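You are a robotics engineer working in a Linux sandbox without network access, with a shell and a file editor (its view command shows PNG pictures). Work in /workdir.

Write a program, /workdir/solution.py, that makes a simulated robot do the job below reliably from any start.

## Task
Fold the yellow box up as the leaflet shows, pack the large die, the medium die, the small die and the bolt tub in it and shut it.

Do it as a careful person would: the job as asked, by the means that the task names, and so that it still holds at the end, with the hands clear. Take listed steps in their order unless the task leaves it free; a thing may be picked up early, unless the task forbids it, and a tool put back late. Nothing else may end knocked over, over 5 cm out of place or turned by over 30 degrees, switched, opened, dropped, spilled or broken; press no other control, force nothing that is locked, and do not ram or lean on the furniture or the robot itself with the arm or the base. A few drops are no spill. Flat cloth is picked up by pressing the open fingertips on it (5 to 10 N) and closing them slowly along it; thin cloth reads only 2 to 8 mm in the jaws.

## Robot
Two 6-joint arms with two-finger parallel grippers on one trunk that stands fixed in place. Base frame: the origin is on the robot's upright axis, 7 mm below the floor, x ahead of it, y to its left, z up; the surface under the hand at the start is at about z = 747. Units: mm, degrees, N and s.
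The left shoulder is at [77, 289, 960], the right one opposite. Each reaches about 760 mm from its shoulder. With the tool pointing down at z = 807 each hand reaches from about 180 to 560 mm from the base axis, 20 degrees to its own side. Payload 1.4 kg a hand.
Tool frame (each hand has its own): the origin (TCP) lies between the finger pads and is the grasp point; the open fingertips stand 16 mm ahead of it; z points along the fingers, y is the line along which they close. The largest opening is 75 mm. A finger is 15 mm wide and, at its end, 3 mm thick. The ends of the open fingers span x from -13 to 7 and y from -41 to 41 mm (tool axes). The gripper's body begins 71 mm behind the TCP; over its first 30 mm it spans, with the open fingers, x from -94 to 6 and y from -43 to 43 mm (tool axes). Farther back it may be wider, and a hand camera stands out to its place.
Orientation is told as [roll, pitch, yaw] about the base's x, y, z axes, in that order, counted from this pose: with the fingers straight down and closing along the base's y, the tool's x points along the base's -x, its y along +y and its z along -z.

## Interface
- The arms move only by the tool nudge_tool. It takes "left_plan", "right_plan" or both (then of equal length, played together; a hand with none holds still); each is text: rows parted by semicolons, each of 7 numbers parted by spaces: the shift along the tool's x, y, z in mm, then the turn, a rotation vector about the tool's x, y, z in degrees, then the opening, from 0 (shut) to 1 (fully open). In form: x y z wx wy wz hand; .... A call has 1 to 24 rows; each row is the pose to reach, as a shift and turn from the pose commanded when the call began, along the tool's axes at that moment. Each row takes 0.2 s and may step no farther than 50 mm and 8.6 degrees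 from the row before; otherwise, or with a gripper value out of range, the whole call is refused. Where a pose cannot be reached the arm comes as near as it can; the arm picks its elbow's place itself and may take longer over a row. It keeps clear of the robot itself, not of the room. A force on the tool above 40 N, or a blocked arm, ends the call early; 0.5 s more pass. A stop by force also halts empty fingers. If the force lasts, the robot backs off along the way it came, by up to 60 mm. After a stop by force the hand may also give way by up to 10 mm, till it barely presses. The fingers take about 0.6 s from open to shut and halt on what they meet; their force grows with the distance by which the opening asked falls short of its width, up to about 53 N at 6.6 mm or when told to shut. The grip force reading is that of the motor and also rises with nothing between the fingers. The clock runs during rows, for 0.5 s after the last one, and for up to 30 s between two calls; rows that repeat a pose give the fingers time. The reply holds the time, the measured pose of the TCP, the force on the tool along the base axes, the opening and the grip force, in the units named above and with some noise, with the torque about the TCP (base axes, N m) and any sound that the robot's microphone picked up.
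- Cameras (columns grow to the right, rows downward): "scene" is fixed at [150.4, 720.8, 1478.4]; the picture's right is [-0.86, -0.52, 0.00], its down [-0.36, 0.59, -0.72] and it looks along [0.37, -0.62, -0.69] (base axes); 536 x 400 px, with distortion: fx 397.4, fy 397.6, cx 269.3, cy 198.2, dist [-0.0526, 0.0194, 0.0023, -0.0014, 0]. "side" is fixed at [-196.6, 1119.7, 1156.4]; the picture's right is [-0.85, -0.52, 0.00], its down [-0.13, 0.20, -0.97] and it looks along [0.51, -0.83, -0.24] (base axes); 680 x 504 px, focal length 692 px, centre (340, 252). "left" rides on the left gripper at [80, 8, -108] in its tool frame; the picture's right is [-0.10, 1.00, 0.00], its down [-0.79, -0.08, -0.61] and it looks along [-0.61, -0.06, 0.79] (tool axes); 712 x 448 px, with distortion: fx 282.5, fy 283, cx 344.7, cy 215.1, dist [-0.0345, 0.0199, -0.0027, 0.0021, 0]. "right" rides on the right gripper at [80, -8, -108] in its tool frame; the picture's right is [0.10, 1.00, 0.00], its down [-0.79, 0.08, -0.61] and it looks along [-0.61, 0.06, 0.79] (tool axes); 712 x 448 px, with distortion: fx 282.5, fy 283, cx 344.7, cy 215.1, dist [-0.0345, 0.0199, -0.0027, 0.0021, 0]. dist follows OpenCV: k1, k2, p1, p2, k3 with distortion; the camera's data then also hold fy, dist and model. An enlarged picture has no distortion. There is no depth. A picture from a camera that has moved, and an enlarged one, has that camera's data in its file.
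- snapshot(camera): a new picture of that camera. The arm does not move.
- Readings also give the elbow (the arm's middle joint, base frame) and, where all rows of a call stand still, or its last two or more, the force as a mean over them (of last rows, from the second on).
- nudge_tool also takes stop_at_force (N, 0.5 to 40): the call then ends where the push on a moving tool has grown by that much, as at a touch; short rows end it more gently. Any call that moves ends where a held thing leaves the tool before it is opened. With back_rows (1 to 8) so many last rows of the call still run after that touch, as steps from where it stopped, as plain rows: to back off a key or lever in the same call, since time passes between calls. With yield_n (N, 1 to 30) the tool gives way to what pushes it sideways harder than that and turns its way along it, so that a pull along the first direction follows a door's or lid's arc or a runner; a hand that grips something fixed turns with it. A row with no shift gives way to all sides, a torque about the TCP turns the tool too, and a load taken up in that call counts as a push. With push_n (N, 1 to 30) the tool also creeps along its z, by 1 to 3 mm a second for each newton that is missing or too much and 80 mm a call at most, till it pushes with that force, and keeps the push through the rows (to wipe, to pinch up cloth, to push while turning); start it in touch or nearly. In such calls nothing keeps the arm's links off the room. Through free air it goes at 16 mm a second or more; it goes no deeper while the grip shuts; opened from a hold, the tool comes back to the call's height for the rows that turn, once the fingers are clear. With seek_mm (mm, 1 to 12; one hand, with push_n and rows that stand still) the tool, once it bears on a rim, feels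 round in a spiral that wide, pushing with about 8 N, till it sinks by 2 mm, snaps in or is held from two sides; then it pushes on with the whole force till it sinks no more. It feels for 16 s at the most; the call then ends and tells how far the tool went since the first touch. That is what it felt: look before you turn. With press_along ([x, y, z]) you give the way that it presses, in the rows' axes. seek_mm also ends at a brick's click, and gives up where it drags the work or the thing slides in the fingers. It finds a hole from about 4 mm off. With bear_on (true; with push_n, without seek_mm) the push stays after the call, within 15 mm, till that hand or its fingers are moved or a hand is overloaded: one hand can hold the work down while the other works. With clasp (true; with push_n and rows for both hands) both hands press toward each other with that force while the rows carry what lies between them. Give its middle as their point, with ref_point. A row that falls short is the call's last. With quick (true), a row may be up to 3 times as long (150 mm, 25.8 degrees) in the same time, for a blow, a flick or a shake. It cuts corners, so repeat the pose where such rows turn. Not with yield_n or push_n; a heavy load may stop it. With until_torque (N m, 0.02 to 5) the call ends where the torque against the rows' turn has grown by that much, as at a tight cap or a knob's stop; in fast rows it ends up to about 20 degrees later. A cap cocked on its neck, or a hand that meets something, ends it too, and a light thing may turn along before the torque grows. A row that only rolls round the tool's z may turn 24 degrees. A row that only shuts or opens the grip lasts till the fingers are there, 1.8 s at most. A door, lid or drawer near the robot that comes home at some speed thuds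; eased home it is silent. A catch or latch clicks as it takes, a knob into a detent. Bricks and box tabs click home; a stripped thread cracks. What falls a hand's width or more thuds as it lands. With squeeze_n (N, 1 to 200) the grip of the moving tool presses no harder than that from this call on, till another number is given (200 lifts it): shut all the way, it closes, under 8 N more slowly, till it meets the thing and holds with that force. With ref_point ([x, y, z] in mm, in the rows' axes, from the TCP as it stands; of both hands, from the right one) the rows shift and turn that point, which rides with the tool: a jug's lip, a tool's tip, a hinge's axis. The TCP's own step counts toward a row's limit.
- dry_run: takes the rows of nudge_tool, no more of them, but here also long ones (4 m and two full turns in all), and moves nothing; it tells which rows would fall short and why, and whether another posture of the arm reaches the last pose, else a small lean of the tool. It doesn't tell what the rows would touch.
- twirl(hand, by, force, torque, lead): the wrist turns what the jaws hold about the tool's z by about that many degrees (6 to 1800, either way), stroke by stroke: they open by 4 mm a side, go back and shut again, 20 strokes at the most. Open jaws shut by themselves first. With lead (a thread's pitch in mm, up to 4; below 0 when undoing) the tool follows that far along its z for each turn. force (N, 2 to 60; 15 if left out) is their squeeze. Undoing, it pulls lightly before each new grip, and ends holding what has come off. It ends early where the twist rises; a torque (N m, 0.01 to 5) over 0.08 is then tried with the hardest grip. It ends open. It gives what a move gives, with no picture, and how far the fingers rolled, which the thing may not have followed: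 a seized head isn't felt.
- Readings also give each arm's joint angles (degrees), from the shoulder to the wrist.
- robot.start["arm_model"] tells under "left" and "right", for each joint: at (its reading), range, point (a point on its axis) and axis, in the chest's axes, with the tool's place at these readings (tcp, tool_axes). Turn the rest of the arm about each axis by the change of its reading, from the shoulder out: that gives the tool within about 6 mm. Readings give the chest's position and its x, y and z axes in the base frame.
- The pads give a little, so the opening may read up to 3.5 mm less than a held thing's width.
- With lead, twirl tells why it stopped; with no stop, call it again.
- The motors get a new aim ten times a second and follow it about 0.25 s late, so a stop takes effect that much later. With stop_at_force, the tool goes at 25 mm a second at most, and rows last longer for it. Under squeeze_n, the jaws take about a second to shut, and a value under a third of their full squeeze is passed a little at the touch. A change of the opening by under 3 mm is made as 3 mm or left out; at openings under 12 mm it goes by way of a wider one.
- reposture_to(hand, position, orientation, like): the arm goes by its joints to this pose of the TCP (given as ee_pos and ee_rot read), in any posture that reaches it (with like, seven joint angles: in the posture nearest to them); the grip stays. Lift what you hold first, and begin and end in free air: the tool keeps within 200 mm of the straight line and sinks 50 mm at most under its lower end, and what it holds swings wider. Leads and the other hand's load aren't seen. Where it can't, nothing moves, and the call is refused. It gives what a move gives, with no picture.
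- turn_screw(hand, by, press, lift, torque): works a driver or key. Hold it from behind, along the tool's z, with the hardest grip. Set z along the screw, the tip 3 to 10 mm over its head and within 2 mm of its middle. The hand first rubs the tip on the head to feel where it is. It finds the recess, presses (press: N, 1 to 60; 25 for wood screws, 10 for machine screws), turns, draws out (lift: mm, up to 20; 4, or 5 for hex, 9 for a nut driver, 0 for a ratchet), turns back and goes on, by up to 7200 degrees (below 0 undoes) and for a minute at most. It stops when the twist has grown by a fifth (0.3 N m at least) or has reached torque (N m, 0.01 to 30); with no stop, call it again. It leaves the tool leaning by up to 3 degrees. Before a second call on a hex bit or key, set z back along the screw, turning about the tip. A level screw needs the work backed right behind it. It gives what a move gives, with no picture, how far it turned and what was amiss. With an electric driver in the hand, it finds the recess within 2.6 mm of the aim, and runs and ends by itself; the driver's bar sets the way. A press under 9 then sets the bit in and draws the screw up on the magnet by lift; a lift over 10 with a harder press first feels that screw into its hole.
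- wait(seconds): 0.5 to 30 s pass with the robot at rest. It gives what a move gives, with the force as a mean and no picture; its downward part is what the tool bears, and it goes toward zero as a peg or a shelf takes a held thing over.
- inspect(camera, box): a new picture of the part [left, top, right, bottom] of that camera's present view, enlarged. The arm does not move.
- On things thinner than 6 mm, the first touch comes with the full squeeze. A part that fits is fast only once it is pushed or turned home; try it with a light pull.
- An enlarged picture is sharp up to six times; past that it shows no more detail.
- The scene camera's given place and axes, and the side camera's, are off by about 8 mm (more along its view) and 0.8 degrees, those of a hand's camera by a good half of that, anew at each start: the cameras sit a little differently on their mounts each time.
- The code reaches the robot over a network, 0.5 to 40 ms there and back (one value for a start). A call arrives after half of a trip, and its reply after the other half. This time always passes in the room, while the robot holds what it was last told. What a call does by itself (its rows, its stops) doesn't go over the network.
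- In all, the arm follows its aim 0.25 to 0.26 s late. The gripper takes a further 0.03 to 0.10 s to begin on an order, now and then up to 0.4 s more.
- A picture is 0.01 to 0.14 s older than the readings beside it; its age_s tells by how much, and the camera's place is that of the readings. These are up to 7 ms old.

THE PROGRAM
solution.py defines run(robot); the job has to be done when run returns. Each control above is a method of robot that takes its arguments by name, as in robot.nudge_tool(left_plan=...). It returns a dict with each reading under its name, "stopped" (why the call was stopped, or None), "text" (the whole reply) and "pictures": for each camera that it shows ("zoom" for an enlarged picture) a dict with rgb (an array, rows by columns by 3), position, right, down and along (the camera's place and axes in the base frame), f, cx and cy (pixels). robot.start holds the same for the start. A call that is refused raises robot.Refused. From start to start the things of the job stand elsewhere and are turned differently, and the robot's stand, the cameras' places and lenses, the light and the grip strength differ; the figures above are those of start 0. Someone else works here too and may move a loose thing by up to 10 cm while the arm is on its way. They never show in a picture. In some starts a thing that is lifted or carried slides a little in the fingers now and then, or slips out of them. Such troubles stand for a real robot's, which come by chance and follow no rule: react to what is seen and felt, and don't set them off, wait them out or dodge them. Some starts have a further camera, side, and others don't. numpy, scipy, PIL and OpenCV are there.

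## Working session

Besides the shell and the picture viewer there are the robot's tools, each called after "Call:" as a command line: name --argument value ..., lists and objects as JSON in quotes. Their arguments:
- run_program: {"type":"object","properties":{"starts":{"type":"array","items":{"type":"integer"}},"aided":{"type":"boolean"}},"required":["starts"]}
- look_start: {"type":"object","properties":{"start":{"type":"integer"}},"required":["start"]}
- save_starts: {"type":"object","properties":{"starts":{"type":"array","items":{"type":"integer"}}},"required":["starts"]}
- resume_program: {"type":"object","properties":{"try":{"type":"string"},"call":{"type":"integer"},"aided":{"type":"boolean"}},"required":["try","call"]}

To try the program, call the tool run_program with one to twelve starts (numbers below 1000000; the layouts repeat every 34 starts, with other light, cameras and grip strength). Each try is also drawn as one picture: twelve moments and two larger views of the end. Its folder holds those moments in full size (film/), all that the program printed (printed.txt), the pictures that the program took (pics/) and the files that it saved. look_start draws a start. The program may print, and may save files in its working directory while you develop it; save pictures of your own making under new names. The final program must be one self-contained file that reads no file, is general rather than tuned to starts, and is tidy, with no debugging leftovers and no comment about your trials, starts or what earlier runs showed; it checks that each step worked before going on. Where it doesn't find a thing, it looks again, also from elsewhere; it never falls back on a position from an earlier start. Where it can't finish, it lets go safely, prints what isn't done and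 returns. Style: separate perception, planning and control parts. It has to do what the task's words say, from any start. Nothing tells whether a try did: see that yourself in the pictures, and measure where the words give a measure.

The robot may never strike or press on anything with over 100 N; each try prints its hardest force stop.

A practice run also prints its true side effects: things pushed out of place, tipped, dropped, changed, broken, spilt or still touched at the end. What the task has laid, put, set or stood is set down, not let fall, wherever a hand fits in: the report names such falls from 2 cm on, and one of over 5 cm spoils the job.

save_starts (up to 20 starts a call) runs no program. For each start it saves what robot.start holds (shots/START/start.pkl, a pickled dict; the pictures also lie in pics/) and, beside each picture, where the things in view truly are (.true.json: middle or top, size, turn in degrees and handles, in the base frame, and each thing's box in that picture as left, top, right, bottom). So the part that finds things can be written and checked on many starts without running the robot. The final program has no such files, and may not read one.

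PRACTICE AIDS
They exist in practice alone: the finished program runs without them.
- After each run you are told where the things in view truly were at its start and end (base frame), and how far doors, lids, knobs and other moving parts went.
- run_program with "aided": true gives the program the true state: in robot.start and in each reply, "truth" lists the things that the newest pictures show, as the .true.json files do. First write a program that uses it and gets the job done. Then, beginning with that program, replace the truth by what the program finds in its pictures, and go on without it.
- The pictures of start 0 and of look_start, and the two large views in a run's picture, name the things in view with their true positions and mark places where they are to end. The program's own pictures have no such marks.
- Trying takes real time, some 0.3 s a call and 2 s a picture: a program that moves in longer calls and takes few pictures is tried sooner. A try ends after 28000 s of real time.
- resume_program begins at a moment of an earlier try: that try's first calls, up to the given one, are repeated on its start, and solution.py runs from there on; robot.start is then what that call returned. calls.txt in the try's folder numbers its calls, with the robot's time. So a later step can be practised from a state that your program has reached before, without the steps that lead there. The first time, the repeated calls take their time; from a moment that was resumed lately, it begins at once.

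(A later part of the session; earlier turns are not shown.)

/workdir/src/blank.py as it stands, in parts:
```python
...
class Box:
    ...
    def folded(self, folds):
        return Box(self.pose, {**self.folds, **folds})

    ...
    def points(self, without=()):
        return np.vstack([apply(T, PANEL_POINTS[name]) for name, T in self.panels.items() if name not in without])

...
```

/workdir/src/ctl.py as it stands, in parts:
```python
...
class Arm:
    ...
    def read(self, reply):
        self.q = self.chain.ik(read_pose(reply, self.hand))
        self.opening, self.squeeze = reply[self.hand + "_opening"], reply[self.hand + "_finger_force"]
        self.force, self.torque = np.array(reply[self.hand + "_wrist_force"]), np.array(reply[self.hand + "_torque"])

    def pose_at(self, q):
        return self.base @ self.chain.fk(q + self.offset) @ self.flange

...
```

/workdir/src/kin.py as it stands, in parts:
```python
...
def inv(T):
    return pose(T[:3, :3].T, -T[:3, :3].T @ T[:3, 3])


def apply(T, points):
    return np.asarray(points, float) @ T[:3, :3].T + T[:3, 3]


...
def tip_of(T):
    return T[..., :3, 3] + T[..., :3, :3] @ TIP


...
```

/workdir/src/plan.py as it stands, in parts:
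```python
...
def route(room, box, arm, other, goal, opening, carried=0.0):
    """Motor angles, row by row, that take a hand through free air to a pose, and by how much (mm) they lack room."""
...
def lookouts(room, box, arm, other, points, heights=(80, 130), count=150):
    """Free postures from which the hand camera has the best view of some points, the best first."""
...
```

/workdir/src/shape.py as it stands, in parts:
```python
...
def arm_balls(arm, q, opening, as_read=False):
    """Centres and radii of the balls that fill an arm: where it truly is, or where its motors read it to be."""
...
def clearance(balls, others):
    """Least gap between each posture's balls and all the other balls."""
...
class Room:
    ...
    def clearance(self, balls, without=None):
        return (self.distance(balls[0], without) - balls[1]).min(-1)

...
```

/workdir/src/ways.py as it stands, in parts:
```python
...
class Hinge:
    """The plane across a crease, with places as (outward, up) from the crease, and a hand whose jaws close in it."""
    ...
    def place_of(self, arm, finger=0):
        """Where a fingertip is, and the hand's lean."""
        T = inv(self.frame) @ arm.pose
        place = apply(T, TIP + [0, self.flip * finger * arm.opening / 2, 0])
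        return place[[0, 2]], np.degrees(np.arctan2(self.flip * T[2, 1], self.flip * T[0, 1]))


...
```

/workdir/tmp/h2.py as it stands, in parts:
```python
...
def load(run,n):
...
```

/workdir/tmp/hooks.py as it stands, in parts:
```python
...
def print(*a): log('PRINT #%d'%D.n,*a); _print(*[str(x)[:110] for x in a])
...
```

View /workdir/tmp/m1.png

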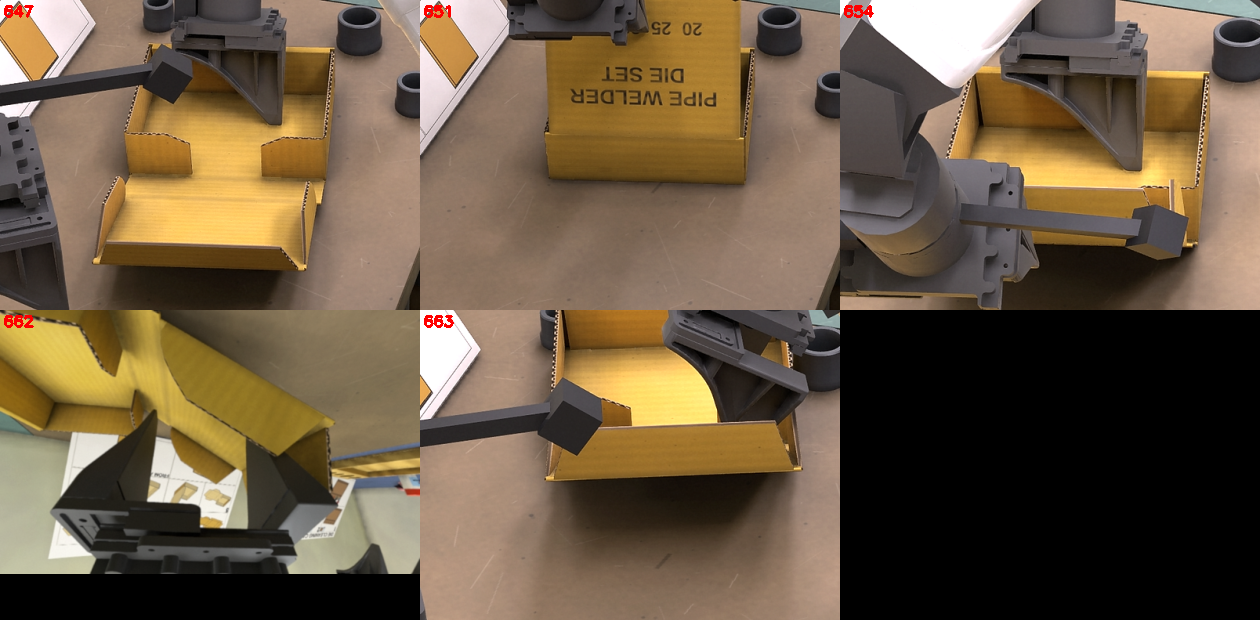

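View /workdir/tmp/m.png

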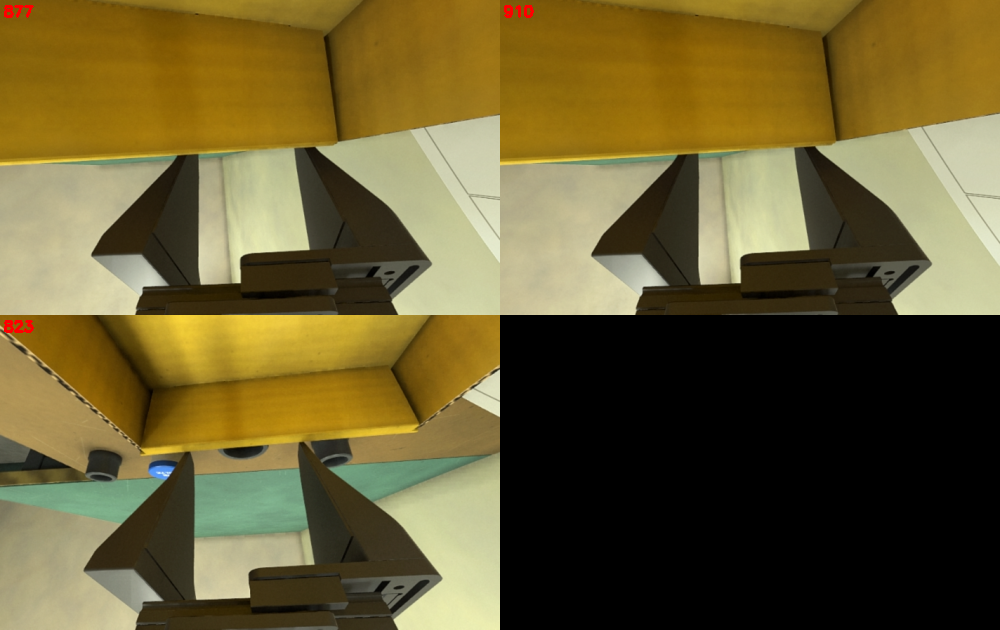

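```bash
cd /workdir && cat tmp/h2.py tmp/ca.py; python tmp/ca.py 144_start90 640 662 right | cut -c1-170; grep -n -A8 "^#639" runs/144_start90/dev.txt | cut -c1-160; sed -n 60,127p src/blank.py
```

```text
"""h2.py RUN call: loads a checkpoint as bench b (offline)"""
exec(open('/workdir/tmp/lib.py').read()); import zlib,time
def load(run,n):
    d=pickle.load(open(glob.glob(f'/workdir/runs/{run}/dev.pkl')[0],'rb')); S=pickle.loads(zlib.decompress(d['states'][n])); st=S['start']
    for p in st['pictures'].values(): p['rgb']=np.zeros(p['rgb'],np.uint8)
    b=Bench(type('R',(),dict(start=st)))
    for a,x in zip(b.rig.arms,S['arms']): x.pop('chain'); a.__dict__.update(x)
    b.room=Room(*S['room'][0]); b.room.items=[Item(n) for n in ITEM_PROFILES]
    for i,x in zip(b.room.items,S['room'][1]): i.place=x['place']
    b.box=Box(*S['box']); b.rests=S['rests']; b.eyes.corrections=S['corr']; return b,d
"""ca.py FULLRUN from to hand: readings"""
import sys,pickle,numpy as np
d=pickle.load(open(f'runs/{sys.argv[1]}/dev.pkl','rb')); h=sys.argv[4]; I=lambda v:[int(round(x)) for x in v]
for n,k,r in d['calls']:
    if int(sys.argv[2])<=n<=int(sys.argv[3]) and h+'_ee_pos' in r and k[0] in 'nrw': print(n,k[:3],I(r[h+'_ee_pos']),I(np.array(r[h+'_joint angles'])[[0,1,3,4,5,6]]),I(r[h+'_wrist_force']),r[h+'_opening'],*[(x+str(r[x]))[:130] for x in r if 'reach' in x],(r['stopped'] or '')[:60])
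640 nud [225, -399, 952] [-24, -9, 119, 70, 91, -28] [4, 0, 2] 75.0 
641 nud [428, -12, 810] [31, 60, 56, 61, 70, 7] [-7, -4, 1] 0.0 
642 nud [422, 1, 763] [32, 64, 58, 54, 71, 8] [0, -1, 2] 0.0 
643 nud [423, 0, 764] [32, 64, 58, 55, 71, 8] [3, 0, -1] 0.0 
644 nud [423, 0, 764] [32, 64, 58, 55, 71, 9] [0, -1, -1] 0.0 
645 nud [425, 2, 766] [32, 64, 57, 55, 71, 9] [-1, -2, -1] 0.0 
646 nud [428, 4, 754] [32, 66, 57, 53, 72, 9] [-3, -4, 23] 0.0 
648 nud [428, 4, 754] [32, 66, 57, 53, 72, 9] [-3, -4, 22] 0.0 
649 nud [428, 4, 754] [32, 66, 57, 53, 72, 9] [-1, -3, 22] 0.0 
650 nud [428, 4, 754] [32, 66, 57, 53, 72, 9] [-2, -3, 23] 0.0 
652 nud [428, 4, 754] [32, 66, 57, 53, 72, 9] [-3, -4, 23] 0.0 
655 nud [429, -16, 817] [30, 60, 55, 63, 71, 6] [0, 0, -2] 0.0 
656 nud [225, -401, 951] [-24, -8, 119, 70, 91, -29] [4, 0, 1] 74.8 
657 nud [225, -401, 951] [-24, -8, 119, 70, 91, -29] [3, -1, 0] 74.8 
659 nud [225, -401, 951] [-24, -8, 119, 70, 91, -29] [4, -1, 3] 74.8 
660 nud [225, -401, 951] [-24, -8, 119, 70, 91, -29] [4, 0, 1] 74.8 
661 nud [395, 32, 828] [47, 35, 96, 21, 99, 10] [-4, -4, 1] 74.8 
135:#639 t=1457/1624 back l (0, 1, 0) pin [-45. -10.] tilt 20
136-  see#647 (459,39,20)  agree 0.66/170
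137-   pushed#650 tip [ -1.1  46.4 145.4] dev [-1.1  5.8 -4.4] op 0.0 lid=15 flap=53
138-  see#654 (459,38,20) back=34 lid=5 agree 0.79/106 TRUE lid=0 SEEN lid=5
139-  see#663 (529,-64,27) back=23 lid=9 agree 0.21/141 moved 124/7 TRUE back=32 lid=-0 SEEN back=23 lid=9 POSE OFF 27.2/0.0 tilt 2
140-  examined#663 front=90 top=90 inner=90 back=23 lid=9 flap=52 ns=90 nfe=90 nbe=92 nw=95 fs=90 ffe=90 fbe=92 fw=97
141-PRINT #663 Not done: the box is not to be seen on the table
142-END #668 t=1541 wall 1718

def panel_at(points):
    """Index of the panel at points of the flat blank; -1 beside it."""
    cells = np.clip(np.rint((points + [150, 190]) * 2), 0, [599, 999]).astype(int)
    return PANEL_MAP[cells[..., 1], cells[..., 0]].astype(int) - 1


def rims(step=3.5):
    """Points along the panels' rims: their panel, the panel beyond them, their place and their outward normal."""
    outlines = list(enumerate(np.array(panel[3]) for panel in PANELS.values())) + [(0, np.array(slot)) for slot in SLOTS]
    found = []
    for k, (index, outline) in enumerate(outlines):
        for a, b in zip(outline, np.roll(outline, -1, 0)):
            length = np.linalg.norm(b - a)
            normal = np.array([b[1] - a[1], a[0] - b[0]]) / length
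            for p in a + np.outer(np.arange(2, length - 1.9, step) / length, b - a) if length > 7 else []:
                found.append((index, panel_at(p + normal) if k < len(PANELS) else -1, [*p, CARD / 2], [*normal, 0]))
    return [np.array(column) for column in zip(*found)]


RIM_PANEL, RIM_BEYOND, RIM_POINT, RIM_NORMAL = rims()


def lineage(name):
    return [name] + lineage(PANELS[name][0]) if name else []


def carried_by(*creases):
    """The panels that move when these creases fold."""
    return [name for name in PANELS if set(creases) & set(lineage(name))]


def panel_points(step=6.0):
    """Points that cover each panel of the flat blank."""
    points = {}
    for name, (_, _, _, outline) in PANELS.items():
        outline = np.array(outline, np.float32)
        xs, ys = (np.linspace(a, b, int((b - a) / step) + 2) for a, b in zip(outline.min(0), outline.max(0)))
        points[name] = np.array([(x, y, CARD / 2) for x in xs for y in ys
                                 if cv2.pointPolygonTest(outline, (float(x), float(y)), True) > -1])
    return points


PANEL_POINTS = panel_points()


class Box:
    """Where the box lies, and the angle of each crease. Its x runs from the near to the far side, its y to the lid."""

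    def __init__(self, T, folds=None):
        self.pose, self.folds = T, {**dict.fromkeys(PANELS, 0.0), **(folds or {})}
        self.folds["roll"] = self.folds["top"] + self.folds["inner"]
        self.panels = {name: T @ P for name, P in panel_poses(self.folds).items()}

    def folded(self, folds):
        return Box(self.pose, {**self.folds, **folds})

    def moved(self, T):
        return Box(T, self.folds)

    def points(self, without=()):
        return np.vstack([apply(T, PANEL_POINTS[name]) for name, T in self.panels.items() if name not in without])

    def clearance(self, balls, without=()):
        """From balls to the parts of the box that stand up."""
        points = self.points(without)
        points = np.vstack([points[points[:, 2] > self.pose[2, 3] + 8], np.zeros(3)])
        return (np.minimum(cKDTree(points).query(balls[0], distance_upper_bound=120)[0], 120) - balls[1]).min(-1)
```

```bash
cd /workdir && cat > tmp/q.py <<'E'
exec(open('/workdir/tmp/h2.py').read())
np.set_printoptions(precision=0,suppress=True,linewidth=200)
b,d=load('144_start90',639); C={n:r for n,k,r in d['calls']}
for a in b.rig.arms: a.read(C[656]); a.q_aim=a.q.copy()
L,R=b.rig.arms
box=b.box.folded(dict(back=35,lid=7)); true=b.box.folded(dict(back=32,lid=0))
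P=lookouts(b.room,box,L,R,box.points()[::23]); print(len(P),P[0])
rows,lack=route(b.room,box,L,R,L.pose_at(P[0]),75); print(lack,len(rows))
q=np.vstack([L.q,rows])
for bx in(box,true): print(bx.clearance(arm_balls(L,q,75)))
print(box.clearance(arm_balls(L,q[:1],0)), apply(inv(box.pose),tip_of(L.pose_at(q)))[::3])
E
python tmp/q.py
```

```text
150 [ 37.  22. 116.  17. 108.  50.]
-0.3376431496255199 19
[ 1.  4. 26. 22. 28. 27. 16.  5. -2.  3. 18. 32. 48. 59. 64. 65. 58. 44. 26. 26.]
[19. 34. 36. 26. 17.  6. -1. 10. 21. 34. 48. 63. 65. 65. 65. 65. 65. 54. 36. 36.]
[28.] [[ -1. 242. 118.]
 [ -3. 230. 154.]
 [ -9. 194. 143.]
 [-14. 154. 139.]
 [-23. 108. 145.]
 [-41.  59. 160.]
 [-41.  59.  80.]]
```

```bash
cd /workdir && cat > tmp/be.py <<'E'
"""be.py RUN:call ...: readings during a bend"""
exec(open('/workdir/tmp/h2.py').read())
for x in sys.argv[1:]:
    run,n=x.split(':'); n=int(n); d=pickle.load(open(f'/workdir/runs/{run}/dev.pkl','rb')); b,d=load(run,max(k for k in d['states'] if k<=n)); L=open(f'/workdir/runs/{run}/dev.txt').read()
    m=re.search(r'#%d t=\S+ (\w+) (\w) (\(.*?\)).*?(?:see#|PRINT #)(\d+)'%n,L,re.S); arm=b.rig.arms[m[2]=='r']; h=Hinge(m[1],*eval(m[3]),b.box); o=[]
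    for k,f,r in d['calls']:
        if n<k<=int(m[4]) and f=='nudge_tool':
            arm.read(r); (p,l)=h.place_of(arm,-1); F=h.frame[:3,:3].T@arm.force
            o.append('(%.0f,%.0f) l%.0f o%.0f F%.0f,%.0f,%.0f'%(*p,l,arm.opening,*F))
    print(x[9:],m[1],'%.0f soft %.2f'%(b.box.folds[m[1]],arm.softness),arm.q.round().astype(int),'\n  '+' | '.join(o[-4:]))
E
python tmp/be.py 144_start81:94 144_start83:127 144_start83:576 144_start89:534 144_start90:467 144_start91:112 144_start92:470 144_start92:496 144_start93:611
```

```text
81:94 near_side 38 soft 0.98 [ 24  68  64  83  69 -59] 
  (-27,32) l2 o75 F-1,-0,-2 | (-22,2) l2 o75 F-1,-0,26 | (-25,3) l-0 o55 F4,-1,25 | (-10,7) l40 o9 F-1,2,5
83:127 far_side 29 soft 1.09 [-14  46 119 -26  81 103] 
  (-30,-4) l-0 o73 F-2,3,28 | (-29,-1) l-1 o66 F6,2,24 | (-24,-7) l36 o30 F2,-1,22 | (-15,5) l39 o10 F1,-1,2
83:576 far_wing 86 soft 1.09 [ 10  27 148 -26 108 -67] 
  (-45,43) l13 o60 F-1,1,-3 | (-57,-3) l11 o60 F1,-0,28 | (-54,0) l10 o36 F-2,-0,29 | (-51,4) l37 o16 F-3,-1,8
89:534 far_wing 22 soft 1.14 [   3   31  139  -33   79 -105] 
  (-33,-4) l1 o75 F3,0,28 | (-33,-3) l0 o64 F6,0,26 | (-20,-7) l38 o35 F11,2,17 | (-15,6) l41 o32 F-4,-2,9
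90:467 far_wing 41 soft 1.01 [ 10  32 138 -28  92 -88] 
  (-41,0) l-1 o54 F3,-1,24 | (-50,-4) l34 o20 F-10,-2,37 | (-50,-4) l34 o12 F-10,-2,36 | (-39,7) l37 o22 F-2,-1,6
91:112 near_side 64 soft 0.98 [  4  74  46  86  53 -58] 
  (-29,1) l40 o16 F4,1,21 | (-23,7) l41 o14 F2,-1,4 | (-25,-0) l41 o14 F15,-8,29 | (-24,6) l43 o22 F6,-3,10
92:470 far_wing 32 soft 0.94 [  3  26 148 -29  94 -85] 
  (-33,23) l1 o75 F-2,-0,-3 | (-37,2) l1 o75 F1,-2,26 | (-36,2) l-1 o55 F3,-1,23 | (-33,7) l37 o21 F-0,0,2
92:496 far_wing 70 soft 0.99 [  5  21 152 -26  96 -82] 
  (-49,39) l6 o74 F-1,-1,-3 | (-53,2) l6 o74 F-0,-2,27 | (-54,2) l3 o52 F2,-0,24 | (-51,6) l35 o34 F-1,-0,1
93:611 far_wing 85 soft 1.07 [  1  31 133 -17  83  82] 
  (-55,-4) l11 o60 F1,1,27 | (-53,-1) l10 o37 F0,2,26 | (-59,-6) l34 o15 F-9,1,35 | (-49,4) l34 o16 F-0,1,4
```

```bash
cd /workdir && wc -l src/* && cat src/plan.py
```

```text
     1 src/ORDER
   214 src/bench.py
   127 src/blank.py
    57 src/calib.py
    66 src/cam.py
   212 src/ctl.py
   295 src/folding.py
    98 src/items.py
   182 src/job.py
   177 src/kin.py
   124 src/packing.py
    53 src/percept.py
   118 src/plan.py
    86 src/shape.py
    76 src/table.py
   187 src/track.py
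   399 src/ways.py
  2472 total
def all_attitudes():
    """Tool orientations, upright or tilted up to 40 degrees any way, and their tilts."""
    tilts = [(0, 0)] + list(product((10, 20, 30, 40), range(0, 360, 30)))
    R = [rot([-sind(way), cosd(way), 0], tilt) @ rot("z", heading) @ TOOL_DOWN
         for tilt, way in tilts for heading in range(0, 360, 15)]
    return np.array(R), np.repeat([tilt for tilt, _ in tilts], 24)


ATTITUDES, TILTS = all_attitudes()
JOINT_STEPS = np.array([4.0, 4.5, 4.5, 6.5, 6.5, 7.5])


def shortfall(value, least, scale):
    """A cost that is nil down to the least value wanted and grows steeply below it."""
    return (np.maximum(least - value, 0) / scale) ** 4


def strain(arm, q):
    """Cost of postures near a joint's limit or with the arm stretched out."""
    slack = arm.slack(q)
    return shortfall(slack, 13, 5) + 100 * (slack < 3) + (np.maximum(60 - q[..., 2], 0) / 15) ** 2


def crowding(room, arm, q, opening):
    """Cost of postures near the trunk or the things on the table."""
    balls = arm_balls(arm, q, opening)
    trunk = np.minimum(trunk_clearance(balls), trunk_clearance(arm_balls(arm, q, opening, as_read=True)))
    return shortfall(trunk, 24, 10) + shortfall(room.clearance(balls), 16, 7)


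def raised(arm, T, level):
    """Motor angles with the fingertips raised to a level, and drawn in if the reach asks for it."""
    T = above(T, max(0, level - tip_of(T)[2]))
    inward = unit((arm.chain.points[0] - T[:3, 3]) * [1, 1, 0])
    q = arm.angles(np.array([pose(p=inward * pull) @ T for pull in range(0, 160, 10)]))
    return np.clip(q[(arm.slack(q) > 4).argmax()], arm.chain.low + 2, arm.chain.high - 2)


def detours(room, arm, goal, end):
    """Lists of postures by which to go to a goal, the most direct first: over the top, swinging drawn in, or round the trunk."""
    for height in (0, 75, 110, 160, 240):
        first, last = (raised(arm, T, room.level + height) for T in (arm.aim, goal))
        yield [arm.q_aim, first, last, end]
        if height > 100:
            middle = arm.pose_at((first + last) / 2)
            rounds = [raised(arm, pose(p=(0, arm.side * aside, 0)) @ middle, room.level + height) for aside in (90, 170)]
            for via in [np.r_[last[0], first[1:]], np.r_[first[0], last[1:]], *rounds]:
                yield [arm.q_aim, first, via, last, end]


def route(room, box, arm, other, goal, opening, carried=0.0):
    """Motor angles, row by row, that take a hand through free air to a pose, and by how much (mm) they lack room."""
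    end = arm.solve(goal)[0]
    best = (np.inf, None)
    for stops in detours(room, arm, goal, end):
        rows = np.vstack([np.linspace(a, b, int(np.ceil(np.max(np.abs(b - a) / JOINT_STEPS) - 0.02)) + 1)[1:]
                          for a, b in zip(stops, stops[1:])] + [end])
        q = np.vstack([arm.q_aim, rows])
        centres, radii = balls = arm_balls(arm, q, opening)
        gaps = np.array([box.clearance(balls) - carried, room.clearance(balls) - carried, trunk_clearance(balls),
                         (centres[..., 2] - radii).min(1) - room.level,
                         arm_clearance(arm, q, opening, other, other.q_aim, other.opening)])
        wanted = np.minimum([18, 22, 25, 25, 55], gaps[:, [0, -1]].min(1) - 3)
        lack = (wanted - gaps.min(1)).max()
        if lack < best[0]:
            best = (lack, rows)
        if lack <= 0:
            break
    return best[1], best[0]


def in_hand_view(arm, poses, points):
    """For tool poses, how large each point looks to the hand camera: nil where the fingers or the frame hide it."""
    cameras = poses @ arm.mount
    local = (points - cameras[..., None, :3, 3]) @ cameras[..., :3, :3]
    depth = np.maximum(local[..., 2], 1)
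    across, down = np.abs(local[..., 0]) / depth, local[..., 1] / depth
    return ((across < 1.15) & (down > -0.7) & (down < np.clip(across - 0.5, 0, 0.6))) * 200 / np.linalg.norm(local, axis=-1)


def lookouts(room, box, arm, other, points, heights=(80, 130), count=150):
    """Free postures from which the hand camera has the best view of some points, the best first."""
    tips = np.array(list(product(range(240, 600, 40), arm.side * np.arange(-280, 480, 40), room.level + np.array(heights))))
    tips = tips[np.argsort(np.linalg.norm(tips - points.mean(0), axis=1))[:90 * len(heights)]]
    poses = poses_of(ATTITUDES[TILTS <= 30][::5, None], tips).reshape(-1, 4, 4)
    q = arm.angles(poses)
    easy = strain(arm, q) < 0.3
    q = q[easy][np.argsort(-in_hand_view(arm, poses[easy], points).sum(1))[:4 * count]]
    free = (trunk_clearance(arm_balls(arm, q, JAWS)) > 40) & (room.clearance(arm_balls(arm, q, JAWS)) > 35)
    free &= box.clearance(arm_balls(arm, q, JAWS)) > 22
    return q[free & (arm_clearance(arm, q, JAWS, other, other.q_aim, other.opening) > 70)][:count]


def spread_out(postures, count, start):
    """A few postures that differ most from each other, in an order that is quick to go through."""
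    picked = [postures[0]]
    while len(picked) < count:
        gaps = np.linalg.norm((postures[:, None] - picked) * [2, 1.5, 1, 1, 1.5, 0.6], axis=-1)
        picked.append(postures[gaps.min(1).argmax()])
    tour = [start]
    while picked:
        tour.append(picked.pop(int(np.argmin([np.abs((q - tour[-1]) / JOINT_STEPS).max() for q in picked]))))
    return tour[1:]


def resting_pose(room, box, arm, eyes):
    """A pose to the arm's own side in which it hides little of the work from the fixed cameras."""
    tips = np.array(list(product((230, 280, 330, 380), arm.side * np.arange(400, 660, 50), [room.level + 190])))
    attitudes = np.array([rot("z", arm.side * heading) @ TOOL_DOWN for heading in (0, 40, 80)])
    poses = poses_of(attitudes[:, None], tips).reshape(-1, 4, 4)
    q = arm.angles(poses)
    centres, radii = arm_balls(arm, q, JAWS)
    cost = strain(arm, q) + crowding(room, arm, q, JAWS) + np.abs(poses[:, 1, 3]) / 1500
    work = apply(box.pose, list(product((-130, 0, 130), (-300, -150, -70, 70, 150, 280), [20])))
    for eye, weight in zip(eyes, (2, 0.7)):
        aside = np.linalg.norm(np.cross(centres[..., None, :] - eye, unit(work - eye)), axis=-1)
        cost = cost + weight * (aside < radii[:, None]).any(1).mean(1)
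    return poses[cost.argmin()]
```

```bash
cd /workdir && cat src/bench.py src/job.py; cat tmp/ed.py
```

```text
SEARCH_RADIUS = 830.0


class Eyes:
    """Takes pictures, with each camera where the calibration puts it and the arms masked."""

    def __init__(self, rig):
        self.rig = rig
        self.fixed = {name: picture for name, picture in rig.robot.start["pictures"].items() if name in ("scene", "side")}
        self.corrections = dict.fromkeys(sorted(self.fixed), np.eye(4))

    def masked(self, view):
        for arm in self.rig.arms:
            centres, radii = arm_balls(arm, arm.q, arm.opening)
            view.hide(centres, radii + 8)
        return view

    def from_hand(self, arm):
        view = View(self.rig.robot.snapshot(camera=arm.hand)["pictures"][arm.hand])
        arm.q = arm.chain.ik(view.pose @ inv(arm.stated_mount))
        view.pose, view.spread = arm.pose @ arm.mount, np.repeat([0.4, 1.5], 3)
        return self.masked(view)

    def from_room(self, camera, points=None):
        """A fixed camera's view, enlarged round the points if some are given."""
        if points is None:
            view = View(self.rig.robot.snapshot(camera=camera)["pictures"][camera])
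        else:
            whole = View(self.fixed[camera])
            whole.pose = self.corrections[camera] @ whole.pose
            pixels, size = whole.project(points), np.array([whole.width, whole.height])
            corners = np.r_[np.clip(pixels.min(0) - 14, 0, size - 60), np.clip(pixels.max(0) + 14, 60, size)]
            view = View(self.rig.robot.inspect(camera=camera, box=[int(v) for v in corners])["pictures"]["zoom"])
        view.pose = self.corrections[camera] @ view.pose
        return self.masked(view)

    def from_around(self, points):
        return [self.from_room(camera, points) for camera in self.corrections]


class Bench:
    """The robot with what it knows of the room and the box: it looks, and takes the hands about without collisions."""

    def __init__(self, robot):
        self.rig = Rig(robot)
        self.eyes = Eyes(self.rig)
        self.room = self.box = None
        self.rests, self.pinning = {}, None

    def other(self, arm):
        return self.rig.right if arm is self.rig.left else self.rig.left

    def travel(self, arm, goal, width=None, weight=0.0):
        """Takes a hand, and what it holds if that has a weight (N), through free air to a pose."""
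        grip = arm.grip if width is None else width / JAWS
        if arm.solve(goal)[1] > 6:
            raise Hindered(f"the {arm.hand} hand does not reach its place")
        rows, lack = route(self.room, self.box, arm, self.other(arm), goal, max(arm.opening, grip * JAWS), 15 * (weight > 0))
        if lack > 14:
            raise Hindered(f"the {arm.hand} hand has no free way")
        grips = np.linspace(arm.grip, grip, len(rows) + 1)[1:]
        self.rig.play({arm: [(q, g, np.eye(6)[2] * weight) for q, g in zip(rows, grips)]}, **({} if weight else {"squeeze_n": 200}))
        if not arm.anchored and not weight:
            self.rig.anchor(arm, rows[-1])

    def park(self, arm):
        if arm.hand in self.rests and gap(arm.aim, self.rests[arm.hand])[0] > 30:
            self.travel(arm, self.rests[arm.hand], JAWS)

    def make_way(self, arm, poses):
        """Parks the other arm if it is in the way of these poses."""
        other, poses = self.other(arm), np.concatenate([poses, above(poses, 70)])
        if arm_clearance(other, other.q_aim, other.opening, arm, arm.angles(poses), JAWS) < 110:
            self.park(other)

    def pin(self, way):
        """Presses the box to the table with shut fingers."""
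        arm, T = way.arm, self.box.pose @ way.keys[0]
        self.make_way(arm, T[None])
        self.travel(arm, T @ pose(p=(0, 0, -60)), 0)
        self.rig.go({arm: T @ pose(p=(0, 0, -12))}, 120)
        self.rig.settle(arm, tolerance=3)
        self.pinning = arm
        self.rig.go({arm: [T, Step(T, force=(0, 0, -PIN_FORCE))]}, 25)
        arm.gauge()

    def unpin(self):
        if self.pinning:
            arm, self.pinning = self.pinning, None
            self.rig.go({arm: [arm.aim, above(arm.aim, 8), above(arm.aim, 8) @ pose(p=(0, 0, -60))]}, 120)

    def let_go(self):
        """Opens the jaws a little and lifts both hands clear of whatever they touch."""
        for arm in sorted(self.rig.arms, key=lambda arm: arm is self.pinning):
            grip = min(arm.opening + 16, JAWS) / JAWS
            with suppress(Hindered):
                self.rig.play({arm: [(arm.q, grip, np.zeros(6))] * 3}, squeeze_n=200)
            for away in (0, 30, 60):
                with suppress(Hindered):
                    start = pose(p=(away, arm.side * away, 25 + away)) @ arm.pose
                    rows = np.linspace(arm.q, raised(arm, start, self.room.level + 125), 3 if away else 8)[1:]
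                    self.rig.play({arm: [(q, grip, np.zeros(6)) for q in rows]})
                    break
        self.pinning = None

    def glance(self, arms=(), loose=None):
        """Finds the box's place and folds anew with the fixed cameras and those of these hands. Gives the views."""
        views = [self.eyes.from_hand(arm) for arm in arms] + self.eyes.from_around(self.box.points())
        if is_seen(found := track_box(self.box, views, loose or {}), views):
            self.box = found
        return views

    def observe(self, arms, loose):
        """Finds what a move has made of the loose creases; if a glance shows too little, looks from elsewhere."""
        expected, views = self.box, self.glance(arms, loose)
        if not is_seen(self.box, views) or any(is_missing(self.box, views, name) for name in list(loose)[-1:]):
            self.box = expected.moved(self.box.pose)
            self.examine(loose, views)

    def examine(self, loose=None, views=()):
        """Looks the box over with each hand's camera in turn."""
        self.unpin()
        views = list(views)
        for arm in self.rig.arms:
            self.park(self.other(arm))
            views.append(self.look_at(arm, self.box.points()[::23]))
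        views += self.eyes.from_around(self.box.points())
        found = review_folds(track_box(self.box, views, loose or {}), views, LOCKED if self.rig.clicked else [])
        if not is_seen(found, views):
            raise GiveUp("the box is not to be seen on the table")
        self.box = found

    def look_at(self, arm, points, rank=0):
        """A view of some points from a good place for the hand's camera; a higher rank gives a less good one."""
        postures = lookouts(self.room, self.box, arm, self.other(arm), points)
        for q in np.roll(postures, -rank, 0)[:80:20]:
            with suppress(Hindered):
                self.travel(arm, arm.pose_at(q), JAWS)
                return self.eyes.from_hand(arm)
        raise Hindered(f"the {arm.hand} hand has no place to look from")

    def find(self):
        """Finds the items anew: the right hand looks where they seem to be, where they were, and then at the rest of the table."""
        arm, items, places = self.rig.right, self.room.items, self.room.places(-60)
        places = places[np.linalg.norm(places - arm.chain.points[0], axis=1) < SEARCH_RADIUS]
        places[:, 2] += CARD * (panel_at(apply(inv(self.box.pose), places)[:, :2]) == 0)
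        unseen, close = places[self.room.support(places) > 0][::23], []
        former = {item: item.place for item in items if item.place is not None}
        for each in self.rig.arms:
            self.park(each)
        far = self.eyes.from_around(unseen)
        for look in range(14):
            found = find_items(items, places, far + close, self.box)
            missing = [item for item in items
                       if item not in found or item_scores(item, found[item][None], close, self.box, 3)[0] < ITEM_SEEN]
            for item in items:
                item.place = found.get(item, former.get(item))
            if not missing:
                return
            likely = [item.place for item in missing if item in found or item in former and look < 4]
            focus = likely[look % len(likely)] if likely and look % 3 < 2 else unseen[unseen[:, 1].argmin()] + [0, 80, 0]
            distances = np.linalg.norm(unseen - focus, axis=1)
            close.append(self.look_at(arm, focus + square(40, 40), 6 * look))
            left = (distances > 90) & ~(close[-1].sees(unseen) & (distances < 250))
            unseen = unseen[left] if left.any() else unseen
        raise GiveUp("the " + " and the ".join(item.name for item in missing) + " cannot be found")

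    def look_round(self, arm, sightings):
        """Calibrates an arm and its camera by looking at the flat blank from many sides; gives the views."""
        self.park(self.other(arm))
        postures = lookouts(self.room, self.box, arm, self.other(arm), self.box.points()[::23])
        views, close_ups = [], []
        for choice in (postures, postures[1::3], postures[2::3]):
            for q in spread_out(choice, 7, arm.q):
                with suppress(Hindered):
                    self.travel(arm, arm.chain.fk(q), JAWS)
                close_ups.append(View(self.rig.robot.inspect(camera=arm.hand, box=FINGERTIP_WINDOW)["pictures"]["zoom"]))
                view = self.eyes.from_hand(arm)
                if locate_camera(view, self.box, [4.0, 25.0]):
                    views.append(view)
                    sightings.append((arm, arm.q, inv(self.box.pose) @ view.pose))
                    self.box = Box(calibrate_arms(sightings, self.box.pose)[0])
            if len(views) >= 5 and calibrate_mount(arm, close_ups):
                self.box = Box(calibrate_arms(sightings, self.box.pose)[0])
                return views
        raise GiveUp(f"the {arm.hand} hand's camera does not find the flat box")

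    def survey(self):
        """Finds the flat blank, calibrates the arms and the cameras on it, and maps the table."""
        rig, eyes = self.rig, self.eyes
        scene = eyes.masked(View(eyes.fixed["scene"]))
        self.box = fit_box(Box(search_blank(scene, ROUGH_LEVEL)[0]), [scene], (12, 8, 5, 4), 20, {})[0]
        self.room = map_room([scene], self.box)
        places = [np.array(eyes.fixed[camera]["position"]) for camera in eyes.corrections]
        for arm in rig.arms:
            rig.anchor(arm)
            self.rests[arm.hand] = resting_pose(self.room, self.box, arm, places)
        sightings, views = [], []
        for arm in rig.arms:
            views += self.look_round(arm, sightings)
        self.park(rig.right)
        for view, sighting in zip(views, sightings):
            view.pose = self.box.pose @ sighting[2]
        for camera in list(eyes.corrections):
            view = eyes.from_room(camera, self.box.points())
            stated = view.pose
            if locate_camera(view, self.box, [1.0, 8.0]):
                eyes.corrections[camera] = view.pose @ inv(stated)
                views.append(eyes.from_room(camera))
            else:
                del eyes.corrections[camera]
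        self.room = map_room(views, self.box)
        self.room.items = [Item(name) for name in ITEM_PROFILES]
        self.find()
COST_LIMITS = (7, 15, 40)
SHUT, AJAR = 5.0, 14.0


class Task:
    """One step of the job: the least angles that it has to leave, the plans by which it can be done, and the move that does it.

    The tasks that it needs have to be still in order whenever it is begun."""

    def __init__(self, label, least, plans, act, tries, needs=()):
        self.label, self.least, self.plans, self.act, self.tries, self.needs = label, least, plans, act, tries, needs
        self.leeway = 0

    def done(self, folds):
        """A crease that has been folded far enough, or as far as it will go, may sag a little."""
        lack = max(angle - folds[name] for name, angle in self.least.items())
        if lack < 0 or not self.tries:
            self.leeway = 4 if self.tries else 9
        return lack < self.leeway


def folding_stages(bench):
    """The leaflet's steps in their order; the tasks within a stage may be done in any order."""
    arms, rig = bench.rig.arms, bench.rig

    def task(label, least, move, act, tries, needs=()):
        return Task(label, least, lambda folds: [[move]], partial(act, bench), tries, needs)

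    def crease(name, goal, enough):
        low, steep = (bending(arms, name, steepest) for steepest in (STEEP, 90))
        return Task(name, {name: enough}, lambda folds: [[low if folds[name] < STEEP else steep]], partial(bend, bench, goal=goal), 12)

    def ear(name, enough):
        return Task(name, {name: enough}, lambda folds: ear_plans(arms, name, folds[name]), partial(turn_ear, bench, name=name), 7)

    front_ears = [ear("near_front_ear", 77), ear("far_front_ear", 77)]
    back_ears = [ear("near_back_ear", 85), ear("far_back_ear", 85)]
    front = task("front", {"front": 25}, front_raising(rig.right), partial(raise_front, delays=iter((1, 4, 7, 10, 13))), 12, front_ears)
    top = task("top", {"roll": 27}, top_creasing(rig.right), crease_top, 4)
    return [
        [crease("near_side", 168, 81), crease("far_side", 168, 81)],
        front_ears + back_ears,
        [front],
        [top],
        [task("roll", {"front": 84, "roll": 165}, front_rolling(rig.right), roll_front, 8, front_ears + [front])],
        [crease("near_wing", 180, 90), crease("far_wing", 180, 90), crease("flap", 108, 50)],
        [task("lid", {"back": 14}, lid_lifting(arms), lift_lid, 4, back_ears)],
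        [task("back", {"back": 28}, lid_pushing(rig.left), push_lid_up, 4)],
    ]


def perform(bench, task, way, pin):
    """Does one move, with the other hand pinning the box or out of the way."""
    task.tries -= 1
    if pin is None:
        bench.make_way(way.arm, bench.box.pose @ way.keys)
    else:
        bench.pin(pin)
        bench.glance()
    try:
        task.act(way)
    except Hindered:
        way.cost += 2
        bench.room.setbacks.append(bench.box.pose)
        raise
    bench.room.setbacks.clear()
    bench.unpin()


def bring_in_reach(bench, choices, later=()):
    """Of some tasks, each given by its plans, the number of the easiest with its way and pin, if one is in reach.

    Otherwise the box is shifted or an item cleared out of its way, and None is given."""
    room, arms = bench.room, bench.rig.arms
    options = [(k, *best_start(room, bench.box, plans, arms)) for k, plans in enumerate(choices)]
    *best, cost = min(options, key=lambda option: option[-1])
    for limit in COST_LIMITS:
        if cost < limit:
            return best
        if limit == COST_LIMITS[0]:
            with suppress(GiveUp):
                bench.find()
        if berth := best_berth(room, bench.box, arms, choices, later, limit):
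            return relocate(bench, *berth)
        if limit > COST_LIMITS[0] and (item := item_in_the_way(room, bench.box, arms, choices, limit)):
            return transfer(bench, item, way_aside(bench, item))
    raise GiveUp("the box cannot be brought within reach")


def persist(bench, step, tries):
    """Repeats a step till it tells that nothing is left to do; after a hindrance the hands let go and all is looked at anew."""
    hindered = False
    for _ in range(tries):
        try:
            if hindered:
                bench.let_go()
                bench.examine(LID_RANGES if bench.box.folds["back"] > 10 else {})
                bench.find()
            hindered = False
            if step():
                return True
        except Hindered as trouble:
            print("Trying again:", trouble)
            hindered = True
    return False


def fold_next(bench, stage, later):
    """Does one move for the easiest open task of a stage; tells whether the cameras show none to be open."""
    if len(stage) > 1 and all(task.done(bench.box.folds) for task in stage):
        bench.examine()
    folds = bench.box.folds
    left = [task for task in stage if not task.done(folds)]
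    if undone := [need for task in left for need in task.needs if not need.done(folds)]:
        left, later = undone, left + later
    for task in left:
        if not task.tries:
            raise GiveUp(f"the {task.label} does not fold")
    if left and (easiest := bring_in_reach(bench, *([task.plans(folds) for task in tasks] for tasks in (left, later)))):
        perform(bench, left[easiest[0]], *easiest[1:])
    return not left


@cache
def last_moves(rig):
    return [lid_lowering(rig.left), flap_tucking(rig.right)] + [stowing(rig.right, corner) for corner in CORNERS]


def pack_next(bench):
    """Packs the first item that is not in the box; tells whether a last look shows them all in it."""
    left = [item for item in bench.room.items if not is_packed(bench.box, item)]
    if len(left) == len(bench.room.items) and not bring_in_reach(bench, [[last_moves(bench.rig)]]):
        return False
    if left:
        pack(bench, left[0])
    else:
        bench.find()
    bench.glance([bench.rig.right])
    return not left and all(is_packed(bench.box, item) for item in bench.room.items)


def shut_next(bench):
    """Shuts the lid unless the cameras show it shut, and tells whether they do. One that is just ajar is only pressed."""
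    if lid_gap(bench.box) > SHUT:
        lowering, tucking = (best_way(bench.room, bench.box, move, bench.rig.arms)[0] for move in last_moves(bench.rig)[:2])
        if lid_gap(bench.box) > AJAR:
            shut_lid(bench, lowering, tucking)
        else:
            bench.travel(lowering.arm, on_lid(lowering.hinge.on(bench.box), 90, 62, 100, -35).T, 0)
            press_home(bench, lowering)
    return lid_gap(bench.box) <= SHUT


def lid_gap(box):
    """By how many degrees the lid is short of shut."""
    return max(180 - box.folds["back"] - box.folds["lid"], 75 - box.folds["back"])


def do_job(bench):
    bench.survey()
    stages = folding_stages(bench)
    for k, stage in enumerate(stages):
        if not persist(bench, partial(fold_next, bench, stage, sum(stages[k + 1:], [])), 12 + 14 * len(stage)):
            raise GiveUp("the box is not folded up")
    if not persist(bench, partial(pack_next, bench), 26):
        raise GiveUp("the box is not packed")
    if not persist(bench, partial(shut_next, bench), 4):
        raise GiveUp("the lid does not stay shut")


def run(robot):
    bench = Bench(robot)
    try:
        do_job(bench)
        print("The box is folded, packed and shut.")
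    except (GiveUp, Hindered, robot.Refused) as trouble:
        print("Not done:", trouble)
        with suppress(robot.Refused):
            bench.let_go()
    for arm in bench.rig.arms:
        with suppress(Hindered, robot.Refused):
            bench.park(arm)
def ed(f,*pairs):
    p=f if '/' in f else f'/workdir/src/{f}.py'; s=open(p).read()
    for a,b in zip(pairs[::2],pairs[1::2]):
        if isinstance(a,tuple):
            i=s.index(a[0]); j=s.index(a[1],i) if a[1] else len(s); s=s[:i]+b+s[j:]
        else:
            assert s.count(a)==1,(f,a,s.count(a)); s=s.replace(a,b)
    open(p,'w').write(s)
```

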